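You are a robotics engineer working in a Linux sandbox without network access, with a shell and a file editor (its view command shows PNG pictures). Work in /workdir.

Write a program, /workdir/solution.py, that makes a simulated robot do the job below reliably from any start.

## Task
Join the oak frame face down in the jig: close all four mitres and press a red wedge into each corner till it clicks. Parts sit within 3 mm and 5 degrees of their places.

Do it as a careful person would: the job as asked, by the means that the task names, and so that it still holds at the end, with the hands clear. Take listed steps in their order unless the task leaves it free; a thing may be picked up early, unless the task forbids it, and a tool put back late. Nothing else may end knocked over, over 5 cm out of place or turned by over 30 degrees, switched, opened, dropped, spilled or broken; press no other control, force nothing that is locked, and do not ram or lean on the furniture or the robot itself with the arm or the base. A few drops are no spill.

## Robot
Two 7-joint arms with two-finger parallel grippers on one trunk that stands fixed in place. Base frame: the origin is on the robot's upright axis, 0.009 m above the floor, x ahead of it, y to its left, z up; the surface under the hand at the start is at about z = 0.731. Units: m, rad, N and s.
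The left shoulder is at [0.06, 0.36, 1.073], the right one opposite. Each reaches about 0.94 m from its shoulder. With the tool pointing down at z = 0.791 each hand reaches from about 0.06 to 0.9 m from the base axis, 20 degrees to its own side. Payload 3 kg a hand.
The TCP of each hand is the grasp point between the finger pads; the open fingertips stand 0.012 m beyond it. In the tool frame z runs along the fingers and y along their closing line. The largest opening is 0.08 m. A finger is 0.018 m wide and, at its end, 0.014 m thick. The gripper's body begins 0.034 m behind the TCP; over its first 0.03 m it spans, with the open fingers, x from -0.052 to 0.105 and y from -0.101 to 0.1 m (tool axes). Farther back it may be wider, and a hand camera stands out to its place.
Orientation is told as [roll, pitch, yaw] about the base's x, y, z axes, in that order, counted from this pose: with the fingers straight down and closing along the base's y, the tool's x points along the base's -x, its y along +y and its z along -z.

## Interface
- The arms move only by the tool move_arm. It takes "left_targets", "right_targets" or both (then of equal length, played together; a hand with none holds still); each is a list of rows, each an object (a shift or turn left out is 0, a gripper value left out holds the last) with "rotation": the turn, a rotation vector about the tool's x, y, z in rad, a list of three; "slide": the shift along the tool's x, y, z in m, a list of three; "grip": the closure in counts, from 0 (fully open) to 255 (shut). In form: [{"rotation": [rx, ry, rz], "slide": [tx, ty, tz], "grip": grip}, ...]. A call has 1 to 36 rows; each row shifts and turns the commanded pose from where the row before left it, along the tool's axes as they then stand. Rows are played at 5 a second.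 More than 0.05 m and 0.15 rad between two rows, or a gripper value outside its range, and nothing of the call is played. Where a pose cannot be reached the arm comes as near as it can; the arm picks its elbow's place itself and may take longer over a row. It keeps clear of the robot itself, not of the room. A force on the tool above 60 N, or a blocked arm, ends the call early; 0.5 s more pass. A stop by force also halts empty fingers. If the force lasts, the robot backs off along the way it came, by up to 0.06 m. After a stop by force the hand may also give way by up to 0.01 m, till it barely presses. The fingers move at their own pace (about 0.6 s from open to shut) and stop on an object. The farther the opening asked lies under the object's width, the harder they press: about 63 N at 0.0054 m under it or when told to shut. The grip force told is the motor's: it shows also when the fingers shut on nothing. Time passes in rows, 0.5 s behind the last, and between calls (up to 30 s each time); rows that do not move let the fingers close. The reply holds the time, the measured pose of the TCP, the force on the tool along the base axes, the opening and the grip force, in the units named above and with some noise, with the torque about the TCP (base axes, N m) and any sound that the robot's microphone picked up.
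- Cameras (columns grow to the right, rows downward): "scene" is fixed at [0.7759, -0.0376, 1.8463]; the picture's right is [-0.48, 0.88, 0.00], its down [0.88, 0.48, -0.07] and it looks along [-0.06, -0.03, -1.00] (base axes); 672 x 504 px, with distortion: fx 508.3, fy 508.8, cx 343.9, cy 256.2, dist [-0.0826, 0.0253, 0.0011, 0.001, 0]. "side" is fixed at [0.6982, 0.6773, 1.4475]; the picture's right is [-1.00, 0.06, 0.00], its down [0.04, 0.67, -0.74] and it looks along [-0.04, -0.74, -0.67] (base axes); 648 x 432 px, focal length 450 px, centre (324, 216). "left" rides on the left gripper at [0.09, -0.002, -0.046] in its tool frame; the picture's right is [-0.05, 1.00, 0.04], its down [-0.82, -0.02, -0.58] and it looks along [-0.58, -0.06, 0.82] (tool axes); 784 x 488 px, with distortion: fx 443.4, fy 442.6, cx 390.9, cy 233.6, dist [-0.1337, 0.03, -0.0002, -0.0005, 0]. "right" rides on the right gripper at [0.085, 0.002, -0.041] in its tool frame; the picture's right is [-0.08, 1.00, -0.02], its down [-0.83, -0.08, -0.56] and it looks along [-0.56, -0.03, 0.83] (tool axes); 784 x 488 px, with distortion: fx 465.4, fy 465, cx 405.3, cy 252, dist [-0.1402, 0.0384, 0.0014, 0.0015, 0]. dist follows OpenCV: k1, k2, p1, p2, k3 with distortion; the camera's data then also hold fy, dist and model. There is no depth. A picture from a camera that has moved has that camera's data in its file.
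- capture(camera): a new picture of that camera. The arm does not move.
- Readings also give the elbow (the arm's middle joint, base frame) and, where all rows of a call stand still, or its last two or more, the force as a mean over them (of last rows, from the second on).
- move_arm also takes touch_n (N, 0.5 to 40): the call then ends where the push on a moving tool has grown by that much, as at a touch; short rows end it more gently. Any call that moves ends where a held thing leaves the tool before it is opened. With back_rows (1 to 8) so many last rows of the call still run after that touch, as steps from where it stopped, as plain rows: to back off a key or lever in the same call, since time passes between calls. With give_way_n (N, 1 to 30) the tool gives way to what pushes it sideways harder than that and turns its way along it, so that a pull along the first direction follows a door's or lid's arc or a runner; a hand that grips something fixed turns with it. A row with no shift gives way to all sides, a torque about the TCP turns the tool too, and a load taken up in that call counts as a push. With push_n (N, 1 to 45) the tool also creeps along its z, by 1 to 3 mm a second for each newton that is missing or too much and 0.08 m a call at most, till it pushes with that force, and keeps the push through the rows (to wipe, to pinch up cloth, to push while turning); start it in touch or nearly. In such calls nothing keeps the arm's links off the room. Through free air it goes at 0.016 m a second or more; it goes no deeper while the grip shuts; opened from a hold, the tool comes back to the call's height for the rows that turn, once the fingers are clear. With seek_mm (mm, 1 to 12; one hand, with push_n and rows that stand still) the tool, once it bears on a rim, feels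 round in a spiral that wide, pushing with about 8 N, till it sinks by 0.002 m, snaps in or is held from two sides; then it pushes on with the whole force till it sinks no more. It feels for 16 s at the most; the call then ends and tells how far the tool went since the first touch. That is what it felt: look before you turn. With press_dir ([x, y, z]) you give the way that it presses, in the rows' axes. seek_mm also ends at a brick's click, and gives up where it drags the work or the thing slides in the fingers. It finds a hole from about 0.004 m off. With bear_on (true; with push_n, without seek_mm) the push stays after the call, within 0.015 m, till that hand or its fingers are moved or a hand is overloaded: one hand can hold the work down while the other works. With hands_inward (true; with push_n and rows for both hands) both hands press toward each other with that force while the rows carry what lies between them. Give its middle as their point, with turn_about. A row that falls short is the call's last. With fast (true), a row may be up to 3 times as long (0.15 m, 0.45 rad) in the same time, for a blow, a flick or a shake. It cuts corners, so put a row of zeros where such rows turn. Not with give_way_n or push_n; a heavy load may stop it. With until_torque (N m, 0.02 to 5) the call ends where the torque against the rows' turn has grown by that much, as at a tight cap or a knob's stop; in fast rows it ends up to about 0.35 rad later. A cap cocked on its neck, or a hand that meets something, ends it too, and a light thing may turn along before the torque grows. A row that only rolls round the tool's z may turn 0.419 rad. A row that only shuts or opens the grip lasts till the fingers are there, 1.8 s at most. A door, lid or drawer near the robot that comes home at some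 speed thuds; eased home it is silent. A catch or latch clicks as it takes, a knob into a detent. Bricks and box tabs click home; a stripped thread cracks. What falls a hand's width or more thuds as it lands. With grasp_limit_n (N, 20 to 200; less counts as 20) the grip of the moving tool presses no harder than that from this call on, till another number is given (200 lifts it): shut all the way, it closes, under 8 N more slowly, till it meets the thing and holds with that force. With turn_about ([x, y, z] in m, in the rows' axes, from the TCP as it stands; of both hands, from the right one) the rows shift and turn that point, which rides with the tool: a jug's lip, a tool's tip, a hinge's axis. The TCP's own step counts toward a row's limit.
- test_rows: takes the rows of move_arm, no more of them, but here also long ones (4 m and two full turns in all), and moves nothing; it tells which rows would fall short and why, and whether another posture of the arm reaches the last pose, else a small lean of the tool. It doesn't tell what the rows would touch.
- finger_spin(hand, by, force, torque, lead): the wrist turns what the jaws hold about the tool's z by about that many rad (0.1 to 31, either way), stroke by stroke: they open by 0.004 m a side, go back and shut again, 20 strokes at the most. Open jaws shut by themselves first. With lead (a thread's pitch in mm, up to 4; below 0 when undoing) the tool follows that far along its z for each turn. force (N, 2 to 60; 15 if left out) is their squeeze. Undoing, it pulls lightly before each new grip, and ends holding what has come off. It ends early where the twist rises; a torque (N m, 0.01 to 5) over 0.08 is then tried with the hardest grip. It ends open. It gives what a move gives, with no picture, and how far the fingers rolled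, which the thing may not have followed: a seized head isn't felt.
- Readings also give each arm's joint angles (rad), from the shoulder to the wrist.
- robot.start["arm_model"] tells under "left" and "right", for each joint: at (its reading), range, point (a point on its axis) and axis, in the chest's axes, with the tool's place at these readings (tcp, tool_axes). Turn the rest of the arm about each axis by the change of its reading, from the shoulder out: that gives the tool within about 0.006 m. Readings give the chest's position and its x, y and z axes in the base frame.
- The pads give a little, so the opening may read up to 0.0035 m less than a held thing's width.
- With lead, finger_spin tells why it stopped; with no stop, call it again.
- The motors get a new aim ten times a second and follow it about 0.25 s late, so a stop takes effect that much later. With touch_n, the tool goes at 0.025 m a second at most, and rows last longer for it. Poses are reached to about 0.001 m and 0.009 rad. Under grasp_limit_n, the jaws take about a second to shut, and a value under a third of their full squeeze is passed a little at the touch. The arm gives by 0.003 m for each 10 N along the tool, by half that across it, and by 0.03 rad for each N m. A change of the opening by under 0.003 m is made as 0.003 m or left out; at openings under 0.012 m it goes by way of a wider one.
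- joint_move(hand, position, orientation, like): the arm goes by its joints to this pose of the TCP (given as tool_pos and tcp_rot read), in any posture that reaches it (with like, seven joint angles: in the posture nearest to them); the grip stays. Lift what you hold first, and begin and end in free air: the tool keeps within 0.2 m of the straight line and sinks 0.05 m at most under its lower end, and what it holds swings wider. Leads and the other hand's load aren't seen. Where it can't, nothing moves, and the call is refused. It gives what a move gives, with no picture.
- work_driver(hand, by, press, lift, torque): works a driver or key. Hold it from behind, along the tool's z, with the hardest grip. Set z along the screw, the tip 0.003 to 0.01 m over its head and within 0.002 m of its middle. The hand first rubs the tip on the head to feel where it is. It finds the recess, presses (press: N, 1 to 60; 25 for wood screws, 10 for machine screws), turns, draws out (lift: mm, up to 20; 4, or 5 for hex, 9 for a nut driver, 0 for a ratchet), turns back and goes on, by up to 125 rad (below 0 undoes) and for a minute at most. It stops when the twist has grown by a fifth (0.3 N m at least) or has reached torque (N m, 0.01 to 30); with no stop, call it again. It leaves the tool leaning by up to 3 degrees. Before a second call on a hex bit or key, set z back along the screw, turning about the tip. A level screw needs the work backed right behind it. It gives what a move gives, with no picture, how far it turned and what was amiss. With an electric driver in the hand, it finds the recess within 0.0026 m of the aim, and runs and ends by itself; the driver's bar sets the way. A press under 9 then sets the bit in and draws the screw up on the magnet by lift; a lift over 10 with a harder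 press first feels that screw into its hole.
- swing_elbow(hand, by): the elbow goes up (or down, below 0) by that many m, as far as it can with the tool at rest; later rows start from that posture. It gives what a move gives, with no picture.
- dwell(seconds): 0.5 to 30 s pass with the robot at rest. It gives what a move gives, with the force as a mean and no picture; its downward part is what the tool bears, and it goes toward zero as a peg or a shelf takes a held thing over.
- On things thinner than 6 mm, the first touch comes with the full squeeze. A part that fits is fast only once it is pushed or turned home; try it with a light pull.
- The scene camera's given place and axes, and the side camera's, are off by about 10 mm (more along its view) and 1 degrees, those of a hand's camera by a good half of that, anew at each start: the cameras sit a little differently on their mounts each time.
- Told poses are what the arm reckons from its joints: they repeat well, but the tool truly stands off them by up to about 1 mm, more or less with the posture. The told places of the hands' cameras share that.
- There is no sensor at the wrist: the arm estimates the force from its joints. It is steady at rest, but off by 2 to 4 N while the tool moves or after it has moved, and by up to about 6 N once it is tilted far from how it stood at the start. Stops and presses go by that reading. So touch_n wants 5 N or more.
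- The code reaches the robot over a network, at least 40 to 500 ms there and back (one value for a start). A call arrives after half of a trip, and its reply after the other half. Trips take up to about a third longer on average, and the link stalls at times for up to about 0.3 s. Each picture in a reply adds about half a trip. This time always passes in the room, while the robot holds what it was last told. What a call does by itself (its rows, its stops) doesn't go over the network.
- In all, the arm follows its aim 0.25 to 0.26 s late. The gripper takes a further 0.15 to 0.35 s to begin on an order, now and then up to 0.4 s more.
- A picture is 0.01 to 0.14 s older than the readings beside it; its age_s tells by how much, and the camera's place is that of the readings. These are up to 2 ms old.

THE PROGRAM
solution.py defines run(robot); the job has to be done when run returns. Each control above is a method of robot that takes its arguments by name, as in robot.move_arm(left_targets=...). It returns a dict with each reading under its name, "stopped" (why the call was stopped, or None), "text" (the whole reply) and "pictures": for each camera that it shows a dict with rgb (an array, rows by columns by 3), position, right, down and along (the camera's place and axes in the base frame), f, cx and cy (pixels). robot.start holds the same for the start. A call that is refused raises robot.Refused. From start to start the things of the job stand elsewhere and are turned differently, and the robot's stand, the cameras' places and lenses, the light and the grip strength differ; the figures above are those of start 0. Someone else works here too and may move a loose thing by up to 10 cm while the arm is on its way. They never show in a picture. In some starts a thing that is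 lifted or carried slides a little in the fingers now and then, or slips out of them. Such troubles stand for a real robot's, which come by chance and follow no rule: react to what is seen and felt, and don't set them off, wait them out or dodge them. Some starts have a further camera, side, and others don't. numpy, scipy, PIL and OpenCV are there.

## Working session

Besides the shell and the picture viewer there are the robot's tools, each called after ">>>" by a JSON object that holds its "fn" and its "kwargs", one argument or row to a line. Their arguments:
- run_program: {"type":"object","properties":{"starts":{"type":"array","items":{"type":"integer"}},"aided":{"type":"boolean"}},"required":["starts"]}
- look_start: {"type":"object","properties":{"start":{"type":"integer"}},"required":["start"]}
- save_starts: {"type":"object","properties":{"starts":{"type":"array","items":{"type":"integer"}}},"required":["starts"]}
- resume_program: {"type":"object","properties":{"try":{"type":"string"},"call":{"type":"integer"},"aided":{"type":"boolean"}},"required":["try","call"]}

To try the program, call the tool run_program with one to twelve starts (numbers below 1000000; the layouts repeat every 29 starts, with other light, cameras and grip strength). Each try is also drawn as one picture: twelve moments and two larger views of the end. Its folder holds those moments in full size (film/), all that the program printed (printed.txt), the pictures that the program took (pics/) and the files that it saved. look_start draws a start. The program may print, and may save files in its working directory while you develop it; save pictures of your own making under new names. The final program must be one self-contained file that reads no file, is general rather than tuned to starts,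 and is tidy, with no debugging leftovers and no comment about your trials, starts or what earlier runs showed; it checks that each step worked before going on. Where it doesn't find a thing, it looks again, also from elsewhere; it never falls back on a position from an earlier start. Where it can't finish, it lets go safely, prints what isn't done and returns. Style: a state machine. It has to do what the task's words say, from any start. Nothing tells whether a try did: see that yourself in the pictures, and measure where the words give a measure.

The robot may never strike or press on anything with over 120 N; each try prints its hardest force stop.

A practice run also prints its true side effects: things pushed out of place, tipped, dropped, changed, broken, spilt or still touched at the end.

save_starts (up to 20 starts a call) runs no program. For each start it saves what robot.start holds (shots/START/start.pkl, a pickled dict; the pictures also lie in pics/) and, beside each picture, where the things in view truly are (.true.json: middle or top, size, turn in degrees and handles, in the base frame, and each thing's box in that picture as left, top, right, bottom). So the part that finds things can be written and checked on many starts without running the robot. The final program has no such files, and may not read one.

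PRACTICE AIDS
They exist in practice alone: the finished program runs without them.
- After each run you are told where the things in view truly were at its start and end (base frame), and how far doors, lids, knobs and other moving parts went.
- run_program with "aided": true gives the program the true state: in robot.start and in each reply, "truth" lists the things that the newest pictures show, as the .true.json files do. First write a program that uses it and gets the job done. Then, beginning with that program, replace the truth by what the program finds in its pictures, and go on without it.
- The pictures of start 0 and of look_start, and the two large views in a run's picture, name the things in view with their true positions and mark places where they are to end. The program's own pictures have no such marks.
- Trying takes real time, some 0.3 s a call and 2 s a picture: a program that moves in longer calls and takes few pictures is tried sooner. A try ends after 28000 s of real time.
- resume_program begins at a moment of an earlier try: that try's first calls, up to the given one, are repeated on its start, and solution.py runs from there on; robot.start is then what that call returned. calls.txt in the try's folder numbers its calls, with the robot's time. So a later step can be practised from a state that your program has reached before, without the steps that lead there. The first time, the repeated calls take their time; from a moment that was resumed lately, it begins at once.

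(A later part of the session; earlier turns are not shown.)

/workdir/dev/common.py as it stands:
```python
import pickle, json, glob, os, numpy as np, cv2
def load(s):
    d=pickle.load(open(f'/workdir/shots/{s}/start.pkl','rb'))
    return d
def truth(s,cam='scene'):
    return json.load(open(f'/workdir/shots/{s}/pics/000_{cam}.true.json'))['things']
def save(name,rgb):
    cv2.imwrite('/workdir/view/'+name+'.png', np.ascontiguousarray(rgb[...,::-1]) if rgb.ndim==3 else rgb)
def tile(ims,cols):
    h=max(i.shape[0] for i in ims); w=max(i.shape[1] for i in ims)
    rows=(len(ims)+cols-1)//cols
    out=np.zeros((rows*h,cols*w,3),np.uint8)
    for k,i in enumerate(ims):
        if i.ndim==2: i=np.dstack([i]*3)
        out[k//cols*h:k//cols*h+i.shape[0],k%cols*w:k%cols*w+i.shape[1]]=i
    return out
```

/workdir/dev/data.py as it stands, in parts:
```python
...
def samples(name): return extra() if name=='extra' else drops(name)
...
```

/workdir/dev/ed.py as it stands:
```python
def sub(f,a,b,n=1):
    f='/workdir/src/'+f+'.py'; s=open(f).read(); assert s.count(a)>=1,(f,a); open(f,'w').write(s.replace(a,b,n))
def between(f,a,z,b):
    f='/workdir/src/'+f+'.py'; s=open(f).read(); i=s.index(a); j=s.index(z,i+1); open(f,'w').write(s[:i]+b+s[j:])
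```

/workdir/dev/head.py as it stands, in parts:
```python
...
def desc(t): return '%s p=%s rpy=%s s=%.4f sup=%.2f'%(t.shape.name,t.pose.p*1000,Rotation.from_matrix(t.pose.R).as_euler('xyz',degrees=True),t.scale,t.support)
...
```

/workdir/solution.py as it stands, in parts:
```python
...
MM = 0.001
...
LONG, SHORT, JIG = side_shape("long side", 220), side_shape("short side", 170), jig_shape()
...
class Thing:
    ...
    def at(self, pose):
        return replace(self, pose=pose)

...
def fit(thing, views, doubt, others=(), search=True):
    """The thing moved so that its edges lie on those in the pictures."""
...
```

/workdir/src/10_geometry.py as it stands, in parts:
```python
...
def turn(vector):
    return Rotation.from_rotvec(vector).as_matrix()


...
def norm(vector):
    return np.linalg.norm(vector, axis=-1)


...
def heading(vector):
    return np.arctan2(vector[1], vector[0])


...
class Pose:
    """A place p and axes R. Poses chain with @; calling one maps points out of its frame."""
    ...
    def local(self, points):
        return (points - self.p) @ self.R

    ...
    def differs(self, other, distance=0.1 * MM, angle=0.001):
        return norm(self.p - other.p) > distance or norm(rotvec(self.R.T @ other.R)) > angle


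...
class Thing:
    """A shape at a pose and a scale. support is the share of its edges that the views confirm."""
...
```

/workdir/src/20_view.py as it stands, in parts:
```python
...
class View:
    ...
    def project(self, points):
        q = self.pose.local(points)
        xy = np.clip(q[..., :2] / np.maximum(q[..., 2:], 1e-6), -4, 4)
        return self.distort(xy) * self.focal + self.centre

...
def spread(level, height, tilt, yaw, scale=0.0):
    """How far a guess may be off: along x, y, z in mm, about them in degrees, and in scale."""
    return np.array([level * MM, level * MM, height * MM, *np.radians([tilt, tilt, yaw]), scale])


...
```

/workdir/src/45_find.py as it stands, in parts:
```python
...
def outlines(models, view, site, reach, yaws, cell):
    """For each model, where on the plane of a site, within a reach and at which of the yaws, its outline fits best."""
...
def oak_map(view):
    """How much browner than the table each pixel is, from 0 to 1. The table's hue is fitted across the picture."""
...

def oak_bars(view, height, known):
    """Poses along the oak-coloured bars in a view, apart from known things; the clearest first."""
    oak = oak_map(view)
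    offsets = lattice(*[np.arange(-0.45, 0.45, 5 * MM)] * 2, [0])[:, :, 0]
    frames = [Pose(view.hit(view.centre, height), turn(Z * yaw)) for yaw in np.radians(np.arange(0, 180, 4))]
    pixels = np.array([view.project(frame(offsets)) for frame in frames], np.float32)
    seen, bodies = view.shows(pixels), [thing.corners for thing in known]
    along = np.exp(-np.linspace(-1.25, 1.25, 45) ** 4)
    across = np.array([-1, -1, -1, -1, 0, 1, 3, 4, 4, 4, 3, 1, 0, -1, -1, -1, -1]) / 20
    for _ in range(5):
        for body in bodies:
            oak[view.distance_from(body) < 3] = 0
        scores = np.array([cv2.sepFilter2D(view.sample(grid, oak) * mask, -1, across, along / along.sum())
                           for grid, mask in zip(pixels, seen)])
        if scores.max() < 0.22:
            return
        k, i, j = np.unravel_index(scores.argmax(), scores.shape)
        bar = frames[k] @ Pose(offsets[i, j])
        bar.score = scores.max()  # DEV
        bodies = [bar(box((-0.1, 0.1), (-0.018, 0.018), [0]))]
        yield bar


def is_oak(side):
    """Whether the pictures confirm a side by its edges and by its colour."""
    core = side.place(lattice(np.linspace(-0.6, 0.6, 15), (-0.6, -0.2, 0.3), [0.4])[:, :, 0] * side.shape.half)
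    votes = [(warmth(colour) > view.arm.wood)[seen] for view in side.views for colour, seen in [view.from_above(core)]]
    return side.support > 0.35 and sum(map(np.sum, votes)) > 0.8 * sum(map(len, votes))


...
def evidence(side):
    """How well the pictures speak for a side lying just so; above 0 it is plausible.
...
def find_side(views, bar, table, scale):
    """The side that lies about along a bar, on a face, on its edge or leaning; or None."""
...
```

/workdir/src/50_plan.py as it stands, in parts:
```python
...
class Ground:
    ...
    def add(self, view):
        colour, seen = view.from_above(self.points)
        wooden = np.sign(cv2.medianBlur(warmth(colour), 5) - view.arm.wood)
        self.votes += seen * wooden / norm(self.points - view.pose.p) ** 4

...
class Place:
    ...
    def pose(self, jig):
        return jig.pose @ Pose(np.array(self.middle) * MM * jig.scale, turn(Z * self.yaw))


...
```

```bash
cd /workdir && cat dev/g12.py dev/data.py dev/ed.py dev/mk.sh dev/g11.py; cat dev/head.py dev/x4.py dev/tail.py; ls dev | tr '\n' ' '
```

```text
from data import *
import sys
from multiprocessing import Pool
def rep(f,t):
    if not f: return 'none **'
    e=(f.pose.p-t['centre'])*1000
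    tilt=np.degrees(np.arccos(np.clip(f.pose.R[2,2],-1,1))); dy=(np.degrees(heading(f.pose.R[:,0]))-t['yaw']+180)%360-180
    return '%s %4.1f %4.1f y%4.1f t%3.0f s%.2f e%3d %s'%(f.shape.name[0]==t['name'][0] and ' ' or 'X**',norm(e[:2]),e[2],dy,tilt,f.support,evidence(f),'' if norm(e)<4 and abs(tilt-t['tilt'])<5 and abs(dy)<3 and evidence(f)>30*len(f.views) else '**')
def one(k):
    t,sc,V=D[k]; T=[u for v in V for u in v.truth if 'oak' in u['name']]+[t]; table=V[0].arm.table; out=[]; done=False
    for b in oak_bars(V[0],table+.018,[]):
        on=lambda u:(abs(np.r_[b.local(np.array(u['centre']))[:2]*1000,(np.degrees(heading(b.R[:,0]))-u['yaw']+90)%180-90])<(60,22,20)).all()
        if on(t) and not done:
            t0=time.time(); a=find_side(V[:1],b,table,sc); t1=time.time(); c=find_side(V[1:],a.pose if a else b,table,sc); done=True
            if '**' in rep(c,t) or not a or k==0: out.append(rep(a,t)+' | '+rep(c,t)+' %.1f %.1f'%(t1-t0,time.time()-t1))
        elif not any(map(on,T)):
            a=find_side(V[:1],b,table,sc)
            if a and all(norm(a.pose.p-u['centre'])>.03 for u in T): out.append('G%.2f e%d v%.1f'%(b.score,evidence(a),V[0].shows(V[0].project(a.edges)).mean()))
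    if not done: out.append('NOBAR')
    return out and ' '.join(['%d t%d:'%(k,t['tilt'])]+out)
if __name__=='__main__':
    cv2.setNumThreads(1)
    for name in sys.argv[1:]:
        D=samples(name); print(name)
        with Pool(2) as P:
            for l in P.imap(one,range(len(D))):
                if l: print(l,flush=True)
from lib import *
import time
STARTS=[0,3,6,8,12,19,24,26,28,45,49,52]
class Fake:
    def __init__(s,st): s.start=st
def dataset(s):
    d=pickle.load(open(f'/workdir/runs/011_start{s}/log.pkl','rb')); G={}
    r=Fake(load(0))
    for i,p in enumerate(d['pics']):
        h=p['cam']
        if h=='scene': G['scene']=[View(p['pic'])]; continue
        a=Arm(r,h); a.reply=p['read']; a.correction=Pose(*d[h][:2]); a.move=lambda **k:0; r.capture=lambda camera:{'pictures':{h:p['pic']}}
        v=a.look(); v.cam=h
        G.setdefault(d['tags'][i],[]).append(v)
    tr=d['pics'][0]['truth']; sc=tr[0]['size'][0]/.26
    T=[from_truth(t,sc) for t in tr if 'board' not in t['name']]
    for t,u in zip(T,tr): t.tilt=u['tilt']
    return G,T,(d['left'][2]+d['right'][2])/2,sc
def err(f,t,sym=2*np.pi):
    return np.r_[(f.pose.p-t.pose.p)*1000,np.degrees((heading(f.pose.R[:,0])-heading(t.pose.R[:,0])+sym/2)%sym-sym/2)]
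import lib
lib.log=lambda *a:None
def runviews(run):
    d=pickle.load(open(glob.glob(f'/workdir/runs/{run}*/log.pkl')[0],'rb')); r=Fake(load(0)); V=[]; A={h:Arm(r,h) for h in('left','right')}
    for p in d['pics']:
        h=p['cam']
        if h not in A: V.append(View(p['pic'])); continue
        a=A[h]; a.reply=p['read']; a.correction=Pose(*d[h][:2]); a.wood=d[h][3]; a.table=d[h][2]; a.move=lambda **k:0; r.capture=lambda camera:{'pictures':{h:p['pic']}}
        v=a.look(); v.tool=a.tool; v.truth=p['truth']; v.n=p['n']; V.append(v)
    return V
def drops(name='drops'):
    r=Fake(load(0)); out=[]
    for x in pickle.load(open(f'/workdir/dev/{name}.pkl','rb')):
        V=[]
        for p in x['pics']:
            h=p['cam']; a=Arm(r,h); a.reply=p['read']; a.correction=Pose(*x[h][:2]); a.wood=x[h][3]; a.table=x[h][2]; a.move=lambda **k:0; r.capture=lambda camera:{'pictures':{h:p['pic']}}
            v=a.look(); v.truth=p['truth']; V.append(v)
        out.append((x['t'],x['sc'],V))
    return out
def extra():
    A=runviews('x_a'); B=runviews('x_b'); t=[u for u in A[0].truth if u['tilt']==180][0]
    u=dict(name='short oak side',centre=[.753,.043,.753],yaw=166.5,tilt=180)
    for v in B: v.truth=[u,dict(name='long oak side',centre=[.733,.162,.763],yaw=163,tilt=0),dict(name='long oak side',centre=[.773,-.121,.767],yaw=89,tilt=0)]
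    return [(t,1.03,[A[i] for i in p]) for p in((0,2,3),(1,6,7),(10,12,13))]+[(u,.985,[B[i] for i in p]) for p in((0,2,3),(4,7,8))]
def samples(name): return extra() if name=='extra' else drops(name)
_BR=pickle.load(open('/workdir/dev/browns.pkl','rb')) if os.path.exists('/workdir/dev/browns.pkl') else {}
Arm.brown=property(lambda a:_BR[round(float(a.wood),7)],lambda a,v:None)
def sub(f,a,b,n=1):
    f='/workdir/src/'+f+'.py'; s=open(f).read(); assert s.count(a)>=1,(f,a); open(f,'w').write(s.replace(a,b,n))
def between(f,a,z,b):
    f='/workdir/src/'+f+'.py'; s=open(f).read(); i=s.index(a); j=s.index(z,i+1); open(f,'w').write(s[:i]+b+s[j:])
#!/bin/bash
# mk.sh dev | final
cd /workdir
if [ "$1" = final ]; then cat src/*.py | grep -v '# DEV$' > solution.py; else cat src/*.py dev/head.py dev/tail.py > solution.py; fi
python -m py_compile solution.py && wc -l solution.py
from data import *
B={}
for run in sorted(glob.glob('/workdir/runs/0*/log.pkl')):
    if run<'/workdir/runs/014': continue
    d=pickle.load(open(run,'rb'))
    for h in('left','right'):
        if len(d.get(h,()))<4 or d[h][3] is None: continue
        c=np.array([cv2.blur(np.float32(p['pic']['rgb']),(5,5))[::4,::4] for p in d['pics'][:24] if p['cam']==h][:8])
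        if len(c): B[round(float(d[h][3]),7)]=np.median(brownness(c)[warmth(c)>d[h][3]])
    del d
pickle.dump(B,open('browns.pkl','wb'))
import pickle, time
np.set_printoptions(suppress=True,linewidth=220,precision=2)
_LOG=open('log.txt','w')
def log(*a): print(*a,file=_LOG,flush=True)
def desc(t): return '%s p=%s rpy=%s s=%.4f sup=%.2f'%(t.shape.name,t.pose.p*1000,Rotation.from_matrix(t.pose.R).as_euler('xyz',degrees=True),t.scale,t.support)
def from_truth(t,scale):
    n=t['name']; yaw=np.radians(t['yaw'])
    if 'jig' in n: return Thing(JIG,Pose(np.array(t['centre'])+[0,0,.001],turn(Z*yaw)),scale)
    if 'wedge' in n: return Thing(WEDGE,Pose(t['centre'],turn(Z*(yaw+np.pi/4))),scale)
    if 'oak' in n: return Thing(LONG if 'long' in n else SHORT,Pose(t['centre'],turn(Z*yaw)),scale)
class Spy:
    def __init__(s,r): s.r=r; s.start=r.start; s.Refused=r.Refused; s.pics=[]; s.n=0; s.last=r.start; s.truth=r.start.get('truth')
    def __getattr__(s,k):
        f=getattr(s.r,k)
        def call(**kw):
            d=f(**kw); s.n+=1
            if 'truth' in d: s.truth=d['truth']
            if k=='capture':
                s.pics.append(dict(n=s.n,cam=kw['camera'],pic=d['pictures'][kw['camera']],truth=d.get('truth'),read={a:b for a,b in s.last.items() if a not in('pictures','truth','arm_model')}))
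                log('  #%d capture %s -> pic %d'%(s.n,kw['camera'],len(s.pics)-1))
            elif 't' in d:
                s.last=d
                h='left' if 'left_targets' in kw or kw.get('hand')=='left' else 'right'
                ex={a:b for a,b in d.items() if (a not in s.r.start or a=='heard') and 'allow' not in a and 'mean' not in a and a!='truth' and 'stopped' not in a}
                log('  #%d t=%.1f %s %s'%(s.n,d['t'],k[:4],h[0]),len(kw.get(h+'_targets',())),{a:b for a,b in kw.items() if 'targets' not in a and k!='joint_move'} or '','p',np.array(d[h+'_tool_pos'])*1000,'r',np.degrees(d[h+'_tcp_rot']),'F',d.get(h+'_mean force',d[h+'_contact_force']),'E',np.round(np.array(d[h+'_elbow'])*1000),'gap %.1f %.0fN'%(d[h+'_finger_gap']*1000,d[h+'_finger_force']),(d['stopped'] or '').replace('the force on the tool changed by as much as was asked; the commanded pose now lies on the row\'s line, as far along as the tool got','TOUCH'),ex or '')
            else: log('  #%d'%s.n,k,d.get('text'))
            return d
        return call
    def dump(s,**extra): pickle.dump(dict(pics=s.pics,**extra),open('log.pkl','wb'))
class Job(Job):
    count=0
    def choose(self):
        if all(s.home for s in self.bench.seats): return self.leave
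        return super().choose()
    def lay_side(self):
        b=self.bench; c=self.carry; arm=c.arm
        rng=self.rng=getattr(self,'rng',None) or np.random.default_rng(int(abs(b.jig.pose.p[1])*1e5))
        if self.count>sum(s.home for s in b.seats): return super().lay_side()
        self.count+=1
        for _ in range(40):
            roll=rng.choice([0,.5,-.5,.95,-.95,1.3,-1.3])
            pose=self.place.pose(b.jig)@Pose([rng.uniform(-.04,.04),rng.uniform(-.055,-.01),.05],turn(Z*(rng.normal()*.25+np.pi*rng.integers(2)))@turn(X*roll))
            if arm.slack(pose@c.grip)>.02: break
        else: return super().lay_side()
        self.go(arm,pose@c.grip); v=turn(Z*rng.uniform(0,7))@X*.02
        a=arm.aim; arm.move(a.moved(-v)); arm.move(a.moved(v),gap=OPEN,step=.021,rest=2); self.holding=False
        arm.move(arm.aim@Pose(-Z*.04)); self.focus=pose.p
        log('DROP',roll)
        return self.recover

def terr(f,R=np.eye(3)):
    tr=SPY.truth
    if not tr: return ''
    T=[t for t in (from_truth(u,f.scale) for u in tr) if t and t.shape is f.shape]
    if not T: return ''
    t=min(T,key=lambda t:norm(t.pose.p-f.pose.p)); sym=2*np.pi if 'side' in f.shape.name else np.pi
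    return 'err %s'%np.r_[(f.pose.p-t.pose.p)@R*1000,np.degrees((heading(f.pose.R[:,0])-heading(t.pose.R[:,0])+sym/2)%sym-sym/2)].round(1)
def run(robot):
    global SPY
    SPY=Spy(robot); t0=time.time(); c0=time.process_time()
    try:
        job=Job(SPY); job.run()
    finally:
        print('calls %d pics %d t=%.0f real %.0f cpu %.0f'%(SPY.n,len(SPY.pics),SPY.last['t'],time.time()-t0,time.process_time()-c0))
        SPY.dump(**{a.name:(a.correction.p,a.correction.R,job.table,a.wood) for a in job.arms})
base.py browns.pkl c10.py c11.py c12.py c13.pkl c13.py c14.py c4.py c9.py cal0.pkl cal1.pkl cal1.py calib.pkl common.py d1.py d2.py d2_normal.txt d3.py d4.py d5.py d6.py d7.pkl d7.py d8.py d9.py data.py drops.pkl drops_true.pkl e_col.py e_w1.py ed.py f1.py g1.py g10.py g11.py g12.py g2.py g3.py g4.py g5.py g6.py g6_drops.pkl g6_extra.pkl g6_normal.pkl g7.py g8.py g9.py head.py k1.py lg.sh lib.py meas.py mk.sh mounts.pkl normal.pkl pics.py q1.py q2.py q3.py q4.py r1.py st.py t1.py t2.py tail.py vis0.py w1.py w2.py w3.py x1.py x2.py x3.py x4.py x_head.py z1.py z2.py z3.py z4.py z5.py z6.py z7.py z8.py z9.py 
```

```bash
cd /workdir/dev && export OMP_NUM_THREADS=1 OPENBLAS_NUM_THREADS=1 && python - <<'E'
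from ed import *
between('45_find','    yaws, guesses = np.radians(np.add.outer','    trials = sorted((trial','''    yaws = np.radians(np.add.outer((0, 180), np.arange(-16, 17, 2)).ravel())
    guesses = [Thing(shape, bar, scale) for shape in (LONG, SHORT)]
    for guess in (guess for view in views for guess in outlines(models, view, site, (0.045, 0.018), yaws, MM)):
        if all(guess.shape is not other.shape or guess.pose.differs(other.pose, 4 * MM, 0.05) for other in guesses):
            guesses.append(guess)
    wide, narrow = spread(3, 8, 5, 2), spread(1.5, 2, 1, 1)
    trials = [fit(guess.at(guess.pose @ Pose(R=turn(Y * flip) @ turn(X * roll))), views, doubt) for guess in guesses
              for flip in (0, np.pi) for roll, doubt in ((0, narrow), (0, wide), (0.4, wide), (-0.4, wide))]
''')
E
cat lib.py | head -30; timeout 570 python g12.py extra drops
```

```text
import glob
from common import *
np.set_printoptions(suppress=True,linewidth=200,precision=2)
for _f in sorted(glob.glob('/workdir/src/[0-9]*.py')): exec(compile(open(_f).read(),_f,'exec'))
def draw(view,things,zoom=2,crop=None,col=(0,255,255)):
    im=cv2.resize(np.clip(view.rgb,0,255).astype(np.uint8),None,fx=zoom,fy=zoom,interpolation=cv2.INTER_CUBIC)
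    for t in things:
        P=t.place(t.shape.points)
        sight=P+t.shape.outward@t.pose.R.T*.3*MM
        sight=sight+np.geomspace(.7*MM,.06,20)[:,None,None]*unit(view.pose.p-P)
        uv=(view.project(P[~t.holds(sight).any(0)])+.5)*zoom-.5
        for u in uv: cv2.circle(im,tuple(np.round(u*16).astype(int)),14,col,-1,cv2.LINE_AA,4)
    if crop is not None:
        c=(view.project(crop[0])*zoom).astype(int); r=crop[1]
        im=cv2.getRectSubPix(im,(2*r,2*r),(float(c[0]),float(c[1])))
    return im
def desc(t): return '%s p=%s rpy=%s s=%.4f sup=%.2f'%(t.shape.name,t.pose.p*1000,Rotation.from_matrix(t.pose.R).as_euler('xyz',degrees=True),t.scale,t.support)
def from_truth(t,scale):
    n=t['name']; yaw=np.radians(t['yaw'])
    if 'jig' in n: return Thing(JIG,Pose(np.array(t['centre'])+[0,0,.001],turn(Z*yaw)),scale)
    if 'wedge' in n: return Thing(WEDGE,Pose(t['centre'],turn(Z*(yaw+np.pi/4))),scale)
    if 'oak' in n: return Thing(LONG if 'long' in n else SHORT,Pose(t['centre'],turn(Z*yaw)),scale)
extra
0 t180:    0.5  1.3 y 0.6 t180 s0.49 e 25 ** |    0.4  0.1 y 0.4 t180 s0.52 e 43 ** 2.6 7.8
1 t180:    0.6  0.3 y 0.5 t180 s0.55 e 13 ** |    0.5  0.2 y 0.4 t180 s0.53 e 44 ** 2.7 8.0
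2 t180: X** 26.1 -1.7 y 0.1 t175 s0.58 e 26 ** |    1.3 -2.0 y 0.4 t180 s0.42 e  8 ** 2.7 8.8
3 t180:    0.6 -0.2 y-0.6 t180 s0.68 e 42  |    0.3 -0.2 y-0.3 t180 s0.54 e 44 ** 2.6 7.4
4 t180: G0.86 e71 v0.9 none ** | none ** 1.9 6.3
drops
0 t0:    0.7  0.3 y 0.4 t  0 s0.62 e 60  |    0.5 -0.1 y 0.4 t  0 s0.66 e133  2.3 5.9
7 t9: G0.28 e3 v0.4
16 t0: G0.41 e23 v0.5
24 t180:    3.1  2.2 y-0.1 t180 s0.73 e 37  |    1.9  3.2 y-0.3 t180 s0.58 e 46 ** 2.8 6.7
25 t16: G0.28 e27 v0.9
26 t0:    0.7  2.5 y 0.1 t  0 s0.84 e100  |    1.7  4.3 y-0.7 t  0 s0.66 e107 ** 3.2 8.2
27 t178: G0.37 e2 v0.5
29 t90: G0.53 e12 v0.6
```

```bash
cd /workdir/dev && export OMP_NUM_THREADS=1 OPENBLAS_NUM_THREADS=1 && cat > g13.py <<'E'
from data import *
t,sc,V=samples('extra')[4]; table=V[0].arm.table
print(table)
for b in oak_bars(V[0],table+.018,[]):
    print('bar',b.p*1000,np.degrees(heading(b.R[:,0])),b.score)
    a=find_side(V[:1],b,table,sc); print(a and (desc(a),evidence(a)))
    if norm(b.p-t['centre'])<.05:
        c=find_side(V[1:],b,table,sc); print('  pair',c and (desc(c),evidence(c)))
for yaw in (166.5,-13.5):
  for W in (V[:1],V[1:]):
    for d in (spread(1.5,2,1,1),spread(3,8,5,2)):
      for s in (True,False):
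        f=fit(Thing(SHORT,Pose(t['centre'],turn(Z*np.radians(yaw))@turn(X*np.pi)),sc),W,d,search=s); print(len(W),s,desc(f),f.views and (round(evidence(f)),is_oak(f)),round((f.foot-table)*1000,1))
E
python g13.py
```

```text
0.743494654320898
bar [733.04 166.96 761.49] 164.0 0.95248204
('long side p=[732.88 161.22 763.04] rpy=[ -0.   -0.  163.5] s=0.9850 sup=0.67', np.float64(79.39738740140939))
bar [ 774.58 -122.93  761.49] 88.0 0.9488767
('long side p=[ 773.31 -121.73  769.52] rpy=[ 0.   -0.   88.99] s=0.9850 sup=0.74', np.float64(88.06198331545863))
bar [ 771.64 -405.87  761.49] 164.0 0.8557407
('short side p=[ 765.09 -406.01  764.01] rpy=[  0.     0.   162.62] s=0.9850 sup=0.73', np.float64(71.28267173252183))
bar [761.4   38.88 761.49] 160.0 0.70356745
None
  pair None
bar [789.7   68.79 761.49] 176.0 0.2713591
None
  pair None
1 True short side p=[752.34  43.41 752.48] rpy=[-178.41    0.29  165.93] s=0.9850 sup=0.54 (22, np.True_) -2.4
1 False short side p=[752.33  43.41 752.47] rpy=[-178.39    0.3   165.93] s=0.9850 sup=0.54 (22, np.True_) -2.4
1 True short side p=[750.97  46.35 743.52] rpy=[-174.34   -1.73  166.56] s=0.9850 sup=0.59 (21, np.True_) -13.5
1 False short side p=[750.97  46.37 743.48] rpy=[-174.35   -1.72  166.56] s=0.9850 sup=0.59 (21, np.True_) -13.5
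2 True short side p=[752.62  42.83 752.84] rpy=[-177.2     0.24  165.85] s=0.9850 sup=0.60 (58, np.True_) -2.2
2 False short side p=[752.62  42.83 752.84] rpy=[-177.2     0.25  165.85] s=0.9850 sup=0.60 (58, np.True_) -2.2
2 True short side p=[752.43  41.72 751.55] rpy=[-171.71    0.66  165.65] s=0.9850 sup=0.60 (49, np.True_) -4.9
2 False short side p=[752.43  41.72 751.55] rpy=[-171.72    0.66  165.64] s=0.9850 sup=0.60 (49, np.True_) -4.9
1 True short side p=[754.67  41.53 750.14] rpy=[179.31  -0.02 -13.27] s=0.9850 sup=0.22 (-39, np.False_) -4.4
1 False short side p=[754.68  41.55 750.11] rpy=[179.29   0.01 -13.27] s=0.9850 sup=0.22 (-39, np.False_) -4.4
1 True short side p=[751.4   45.64 768.56] rpy=[-174.99   -9.79  -12.27] s=0.9850 sup=0.36 (-62, np.True_) 1.7
1 False short side p=[753.05  52.11 730.81] rpy=[177.3   -0.04 -13.37] s=0.9850 sup=0.29 (-53, np.False_) -24.4
2 True short side p=[755.19  40.99 750.17] rpy=[176.89   0.19 -13.71] s=0.9850 sup=0.23 (-186, np.False_) -5.4
2 False short side p=[752.4   41.6  750.34] rpy=[176.83   0.41 -13.72] s=0.9850 sup=0.24 (-183, np.False_) -5.5
2 True short side p=[755.17  45.33 759.86] rpy=[-163.34    1.64  -13.66] s=0.9850 sup=0.25 (-169, np.False_) 1.3
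2 False short side p=[752.81  42.9  748.51] rpy=[170.98   1.15 -13.6 ] s=0.9850 sup=0.23 (-192, np.False_) -10.1
```

```bash
cd /workdir/dev && export OMP_NUM_THREADS=1 OPENBLAS_NUM_THREADS=1 && cat > g13.py <<'E'
from data import *
import lib
t,sc,V=samples('extra')[4]; table=V[0].arm.table
b=[b for b in oak_bars(V[0],table+.018,[]) if norm(b.p-t['centre'])<.02][0]
F=lib.fit
def f2(th,v,d,*a,**k):
    f=F(th,v,d,*a,**k)
    if f.support>.4 and th.shape is SHORT: print(desc(th)[11:],'->',desc(f)[11:],round(evidence(f)),is_oak(f),round((f.foot-table)*1000,1))
    return f
lib.fit=f2
O=lib.outlines
def o2(*a):
    for g in O(*a): print('G',desc(g)); yield g
lib.outlines=o2
print(find_side(V[1:],b,table,sc))
E
python g13.py
```

```text
G long side p=[734.23  51.96 758.33] rpy=[  0.   0. -22.] s=0.9850 sup=0.49
G long side p=[730.39  50.16 765.22] rpy=[ 90.   0. 154.] s=0.9850 sup=0.46
G short side p=[758.84  49.39 758.33] rpy=[  0.   0. -30.] s=0.9850 sup=0.47
G short side p=[722.44  37.09 765.22] rpy=[ 90.   0. -30.] s=0.9850 sup=0.47
G long side p=[725.26  36.07 758.33] rpy=[  0.   0. 150.] s=0.9850 sup=0.42
G long side p=[713.98  40.17 765.22] rpy=[ 90.  -0. -28.] s=0.9850 sup=0.43
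G short side p=[765.5   50.15 758.33] rpy=[  0.   0. -30.] s=0.9850 sup=0.44
G short side p=[747.81  27.86 765.22] rpy=[ 90.   0. 162.] s=0.9850 sup=0.45
None
```

```bash
cd /workdir/dev && export OMP_NUM_THREADS=1 OPENBLAS_NUM_THREADS=1 && cat > g14.py <<'E'
from data import *
t,sc,V=samples('extra')[4]; table=V[0].arm.table
rows=[]
for v in V:
    o=oak_map(v); c=v.project(np.array(t['centre']))
    a=np.clip(v.rgb,0,255).astype(np.uint8); b=np.dstack([o*255]*3).astype(np.uint8)
    rows.append(np.vstack([cv2.getRectSubPix(x,(440,300),(float(c[0]),float(c[1]))) for x in (a,b)]))
    for b in oak_bars(v,table+.018,[]): print(b.p*1000,np.degrees(heading(b.R[:,0])),b.score)
    print()
cv2.imwrite('../view/p.png',np.hstack(rows)[...,::-1])
E
python g14.py
```

```text
[733.04 166.96 761.49] 164.0 0.95248204
[ 774.58 -122.93  761.49] 88.0 0.9488767
[ 771.64 -405.87  761.49] 164.0 0.8557407
[761.4   38.88 761.49] 160.0 0.70356745
[789.7   68.79 761.49] 176.0 0.2713591

[ 775.96 -118.58  761.49] 88.0 0.9305357
[712.73 169.77 761.49] 148.0 0.82471853
[752.96  39.51 761.49] 168.0 0.7457306
[ 715.93 -384.58  761.49] 152.0 0.42988694
[734.75  74.05 761.49] 168.0 0.35502702

[ 772.71 -121.5   761.49] 88.0 0.945427
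[ 755.18 -398.82  761.49] 160.0 0.7537717
[748.79  38.76 761.49] 168.0 0.7473894
[786.87 152.41 761.49] 172.0 0.5774902
[765.14  69.63 761.49] 172.0 0.31154266
```

View /workdir/view/p.png

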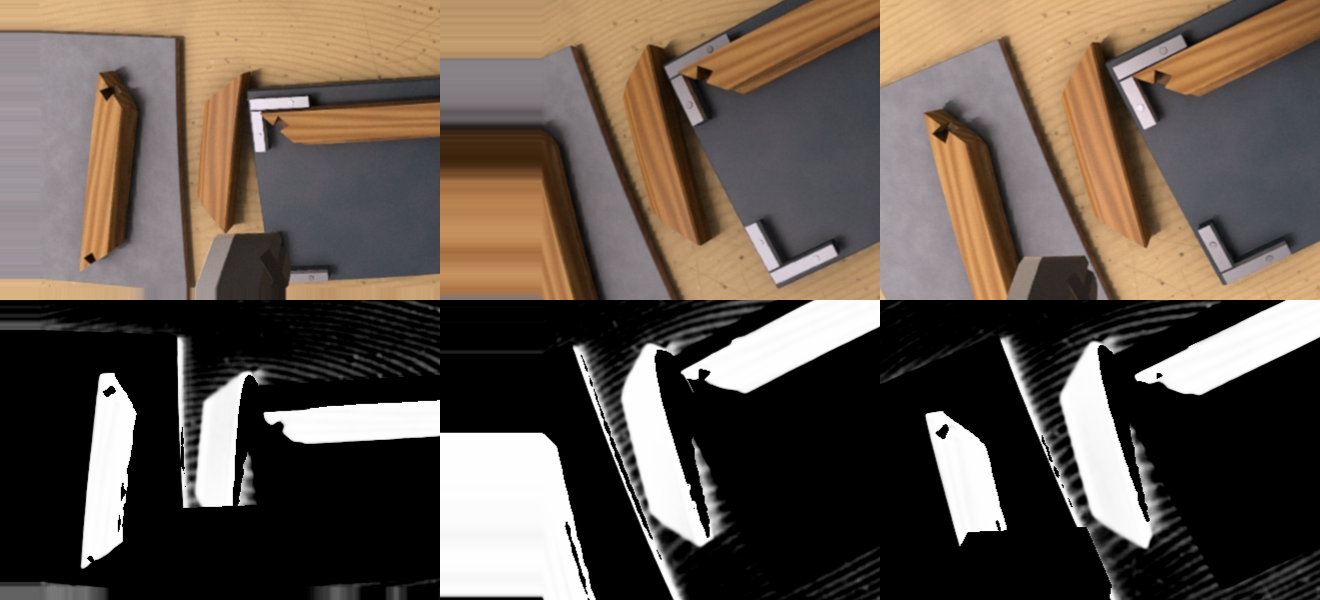

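```bash
cd /workdir/dev && export OMP_NUM_THREADS=1 OPENBLAS_NUM_THREADS=1 && python - <<'E'
from ed import *
sub('45_find','''def oak_bars(view''','''def in_oak(view):
    """The same view with the oak bright and all else grey."""
    plain = copy.copy(view)
    plain.rgb = np.dstack([100 + 100 * oak_map(view)] * 3)
    return plain


def oak_bars(view''')
between('45_find','    for guess in (guess for view in views','    wide, narrow','''    for view in (*views, *map(in_oak, views)):
        guesses += [guess for guess in outlines(models, view, site, (0.045, 0.018), yaws, MM)
                    if all(guess.shape is not old.shape or guess.pose.differs(old.pose, 4 * MM, 0.05) for old in guesses)]
''')
E
cat > g15.py <<'E'
from data import *
import sys
for name in sys.argv[1:]:
  for k,(t,sc,V) in enumerate(samples(name)):
    table=V[0].arm.table
    for b in oak_bars(V[0],table+.018,[]):
        if (abs(np.r_[b.local(np.array(t['centre']))[:2]*1000,(np.degrees(heading(b.R[:,0]))-t['yaw']+90)%180-90])<(60,22,20)).all(): break
    else: continue
    shape=LONG if 'long' in t['name'] else SHORT
    models = [Thing(shape, Pose(R=turn(X * roll)), sc) for roll in (0, np.pi / 2)]
    site = Pose([*b.p[:2], table+.004], turn(Z * heading(b.R[:, 0])))
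    yaws = np.radians(np.add.outer((0, 180), np.arange(-16, 17, 2)).ravel())
    out=[]
    for v in (*V,*map(in_oak,V)):
        G=list(outlines(models, v, site, (0.045, 0.018), yaws, MM))
        out.append(min(norm((g.pose.p-t['centre'])[:2])*1000+1.5*abs((np.degrees(heading(g.pose.R[:,0]))-t['yaw']+90)%180-90) for g in G))
    print(name[0],k,int(t['tilt']),np.round(out).astype(int),end=' | ' if k%2==0 else '\n')
E
python g15.py extra drops
```

```text
e 0 180 [ 3  3 12 15 15  3] | e 1 180 [ 3  3 11 26 15 13]
e 2 180 [ 3  3  5 17 13 15] | e 3 180 [3 3 3 5 5 5]
e 4 180 [26 33 23 41 29 35] | d 0 0 [2 2 4 2 2 4] | d 1 0 [1 7 4 4 7 4]
d 2 0 [3 3 3 4 4 4] | d 3 90 [2 2 2 2 2 2]
d 4 0 [3 3 5 3 3 3] | d 5 0 [3 3 4 3 4 4]
d 6 90 [ 2  2  2 13  2  7] | d 7 9 [4 2 7 5 4 7]
d 8 0 [3 3 3 3 4 3] | d 9 0 [ 5  5 10  6 14  6]
d 10 0 [1 1 3 1 1 2] | d 11 11 [ 5 11 12  2 11 14]
d 12 27 [10  6  9  8  8 12] | d 13 28 [5 5 5 2 2 6]
d 14 4 [ 8  5 11  4  5 10] | d 15 0 [3 3 3 3 3 3]
d 16 0 [1 2 1 2 2 1] | d 17 170 [ 9  4  8 19  9  9]
d 18 0 [3 3 4 3 5 6] | d 19 90 [ 1 15 16  1  1  1]
d 20 92 [ 6  7 10  5  7  7] | d 21 180 [1 1 5 7 7 5]
d 22 11 [ 2  2 10  2  2 10] | d 23 180 [12  4  4  4  4  5]
d 24 180 [4 3 3 7 7 7] | d 25 16 [ 4 13  7  4 13  7]
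d 26 0 [5 4 4 4 4 4] | d 27 178 [ 3  4 10  8 10 10]
d 28 0 [2 5 4 2 5 4] | d 29 90 [4 0 4 3 3 0]
d 30 180 [ 3  3  4  8 15 16] | 
```

```bash
cd /workdir/dev && export OMP_NUM_THREADS=1 OPENBLAS_NUM_THREADS=1 && sed -i 's/for roll in (0, np.pi \/ 2)\]/for roll in (0, np.pi \/ 2,np.pi)]/' g15.py && sed -i 's/^        out.append(min/        if name=="extra" and k==4: print([desc(g)[11:] for g in G])\n        out.append(min/' g15.py && python g15.py extra drops
```

```text
e 0 180 [3 3 3 6 3 3] | e 1 180 [ 3  3  3 13  3  3]
e 2 180 [3 3 5 5 5 5] | e 3 180 [3 3 3 5 3 5]
['p=[775.75  43.23 758.33] rpy=[  0.   0. -36.] s=0.9850 sup=0.45', 'p=[752.94  41.95 765.22] rpy=[ 90.   0. -30.] s=0.9850 sup=0.39', 'p=[774.72  40.41 758.33] rpy=[180.   0. 146.] s=0.9850 sup=0.50']
['p=[758.84  49.39 758.33] rpy=[  0.   0. -30.] s=0.9850 sup=0.47', 'p=[722.44  37.09 765.22] rpy=[ 90.   0. -30.] s=0.9850 sup=0.47', 'p=[751.91  39.14 758.33] rpy=[180.   0. 166.] s=0.9850 sup=0.66']
['p=[765.5   50.15 758.33] rpy=[  0.   0. -30.] s=0.9850 sup=0.44', 'p=[747.81  27.86 765.22] rpy=[ 90.   0. 162.] s=0.9850 sup=0.45', 'p=[751.91  39.14 758.33] rpy=[180.   0. 166.] s=0.9850 sup=0.63']
['p=[774.72  40.41 758.33] rpy=[  0.   0. -34.] s=0.9850 sup=0.43', 'p=[769.09  42.46 765.22] rpy=[ 90.   0. 150.] s=0.9850 sup=0.30', 'p=[754.73  38.11 758.33] rpy=[180.   0. 166.] s=0.9850 sup=0.58']
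['p=[747.82  62.97 758.33] rpy=[ 0.  0. -4.] s=0.9850 sup=0.46', 'p=[746.79  60.15 765.22] rpy=[ 90.   0. 174.] s=0.9850 sup=0.42', 'p=[748.07  37.34 758.33] rpy=[180.   0. 168.] s=0.9850 sup=0.69']
['p=[775.75  43.23 758.33] rpy=[  0.   0. -36.] s=0.9850 sup=0.46', 'p=[747.82  62.97 765.22] rpy=[90.  0. -4.] s=0.9850 sup=0.38', 'p=[751.91  39.14 758.33] rpy=[180.   0. 166.] s=0.9850 sup=0.77']
e 4 180 [26  5  5  6 10  5] | d 0 0 [2 2 4 2 2 4] | d 1 0 [1 1 4 2 1 4]
d 2 0 [3 3 3 4 4 4] | d 3 90 [2 2 2 2 2 2]
d 4 0 [3 3 5 3 3 3] | d 5 0 [3 3 4 3 4 4]
d 6 90 [2 2 2 2 2 7] | d 7 9 [4 2 7 2 2 2]
d 8 0 [3 3 3 3 3 3] | d 9 0 [4 5 8 6 4 6]
d 10 0 [1 1 3 1 1 2] | d 11 11 [ 5  9 12  2  4 12]
d 12 27 [10  6  9  8  8 12] | d 13 28 [5 5 3 2 2 2]
d 14 4 [ 8  5 11  4  5 10] | d 15 0 [3 3 3 3 3 3]
d 16 0 [1 2 1 2 2 1] | d 17 170 [7 4 3 4 4 6]
d 18 0 [3 3 4 3 5 4] | d 19 90 [ 1 15 15  1  1  1]
d 20 92 [ 6  7 10  5  7  7] | d 21 180 [1 1 4 7 7 5]
d 22 11 [2 2 6 2 2 2] | d 23 180 [5 2 4 4 4 5]
d 24 180 [4 3 0 6 3 6] | d 25 16 [ 4 13  7  4  9  7]
d 26 0 [5 4 4 2 4 2] | d 27 178 [3 3 3 3 3 3]
d 28 0 [2 5 4 2 5 4] | d 29 90 [4 0 4 3 3 0]
d 30 180 [3 3 3 3 3 3] | 
```

```bash
cd /workdir/dev && export OMP_NUM_THREADS=1 OPENBLAS_NUM_THREADS=1 && python - <<'E'
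from ed import *
between('45_find','def find_side(','    trials = sorted((trial','''def side_guesses(views, bar, table, scale):
    """Rough poses of either kind of side near a bar: face down, on its edge and face up."""
    models = [Thing(shape, Pose(R=turn(X * roll)), scale) for shape in (LONG, SHORT) for roll in (0, np.pi / 2, np.pi)]
    site = Pose([*bar.p[:2], np.clip(bar.p[2] - 0.014, table, table + 0.025)], turn(Z * heading(bar.R[:, 0])))
    yaws = np.radians(np.add.outer((0, 180), np.arange(-16, 17, 2)).ravel())
    guesses = [Thing(shape, bar, scale) for shape in (LONG, SHORT)]
    for view in (*views, *map(in_oak, views)):
        guesses += [new for new in outlines(models, view, site, (0.045, 0.018), yaws, MM)
                    if all(new.shape is not old.shape or new.pose.differs(old.pose, 4 * MM, 0.05) for old in guesses)]
    return guesses


def find_side(views, bar, table, scale):
    """The side that lies about along a bar, on a face, on its edge or leaning; or None."""
    wide, narrow = spread(3, 8, 5, 2), spread(1.5, 2, 1, 1)
    trials = [fit(guess.at(guess.pose @ Pose(R=turn(X * roll))), views, doubt)
              for guess in side_guesses(views, bar, table, scale)
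              for roll, doubt in ((0, narrow), (0, wide), (0.4, wide), (-0.4, wide))]
''')
E
timeout 570 python g12.py extra drops
```

```text
extra
0 t180:    0.5  1.3 y 0.6 t180 s0.49 e 25 ** |    0.4  0.1 y 0.4 t180 s0.52 e 43 ** 3.2 8.2
1 t180:    0.6  0.2 y 0.5 t180 s0.55 e 13 ** |    0.5  0.2 y 0.4 t180 s0.53 e 44 ** 3.1 8.8
2 t180:    0.9  2.3 y 0.1 t175 s0.56 e 25 ** |    1.3 -2.0 y 0.4 t180 s0.42 e  8 ** 3.1 8.7
3 t180:    0.6 -0.2 y-0.6 t180 s0.68 e 42  |    0.3 -0.2 y-0.3 t180 s0.54 e 44 ** 2.5 6.1
4 t180: G0.86 e71 v0.9    1.9 -2.3 y-0.4 t180 s0.51 e 19 ** |    0.5 -0.1 y-0.7 t177 s0.60 e 58 ** 2.5 7.0 G0.27 e36 v0.8
drops
0 t0:    0.7  0.3 y 0.4 t  0 s0.62 e 60  |    0.5 -0.1 y 0.4 t  0 s0.66 e133  3.0 7.6
16 t0: G0.41 e23 v0.5
24 t180:    3.1  2.2 y-0.1 t180 s0.73 e 37  |    1.9  3.2 y-0.3 t180 s0.58 e 46 ** 3.0 7.1
25 t16: G0.28 e27 v0.9
26 t0:    0.7  2.5 y 0.1 t  0 s0.84 e100  |    1.7  4.3 y-0.7 t  0 s0.66 e107 ** 2.8 8.2
29 t90: G0.53 e12 v0.6 G0.24 e1 v0.9
```

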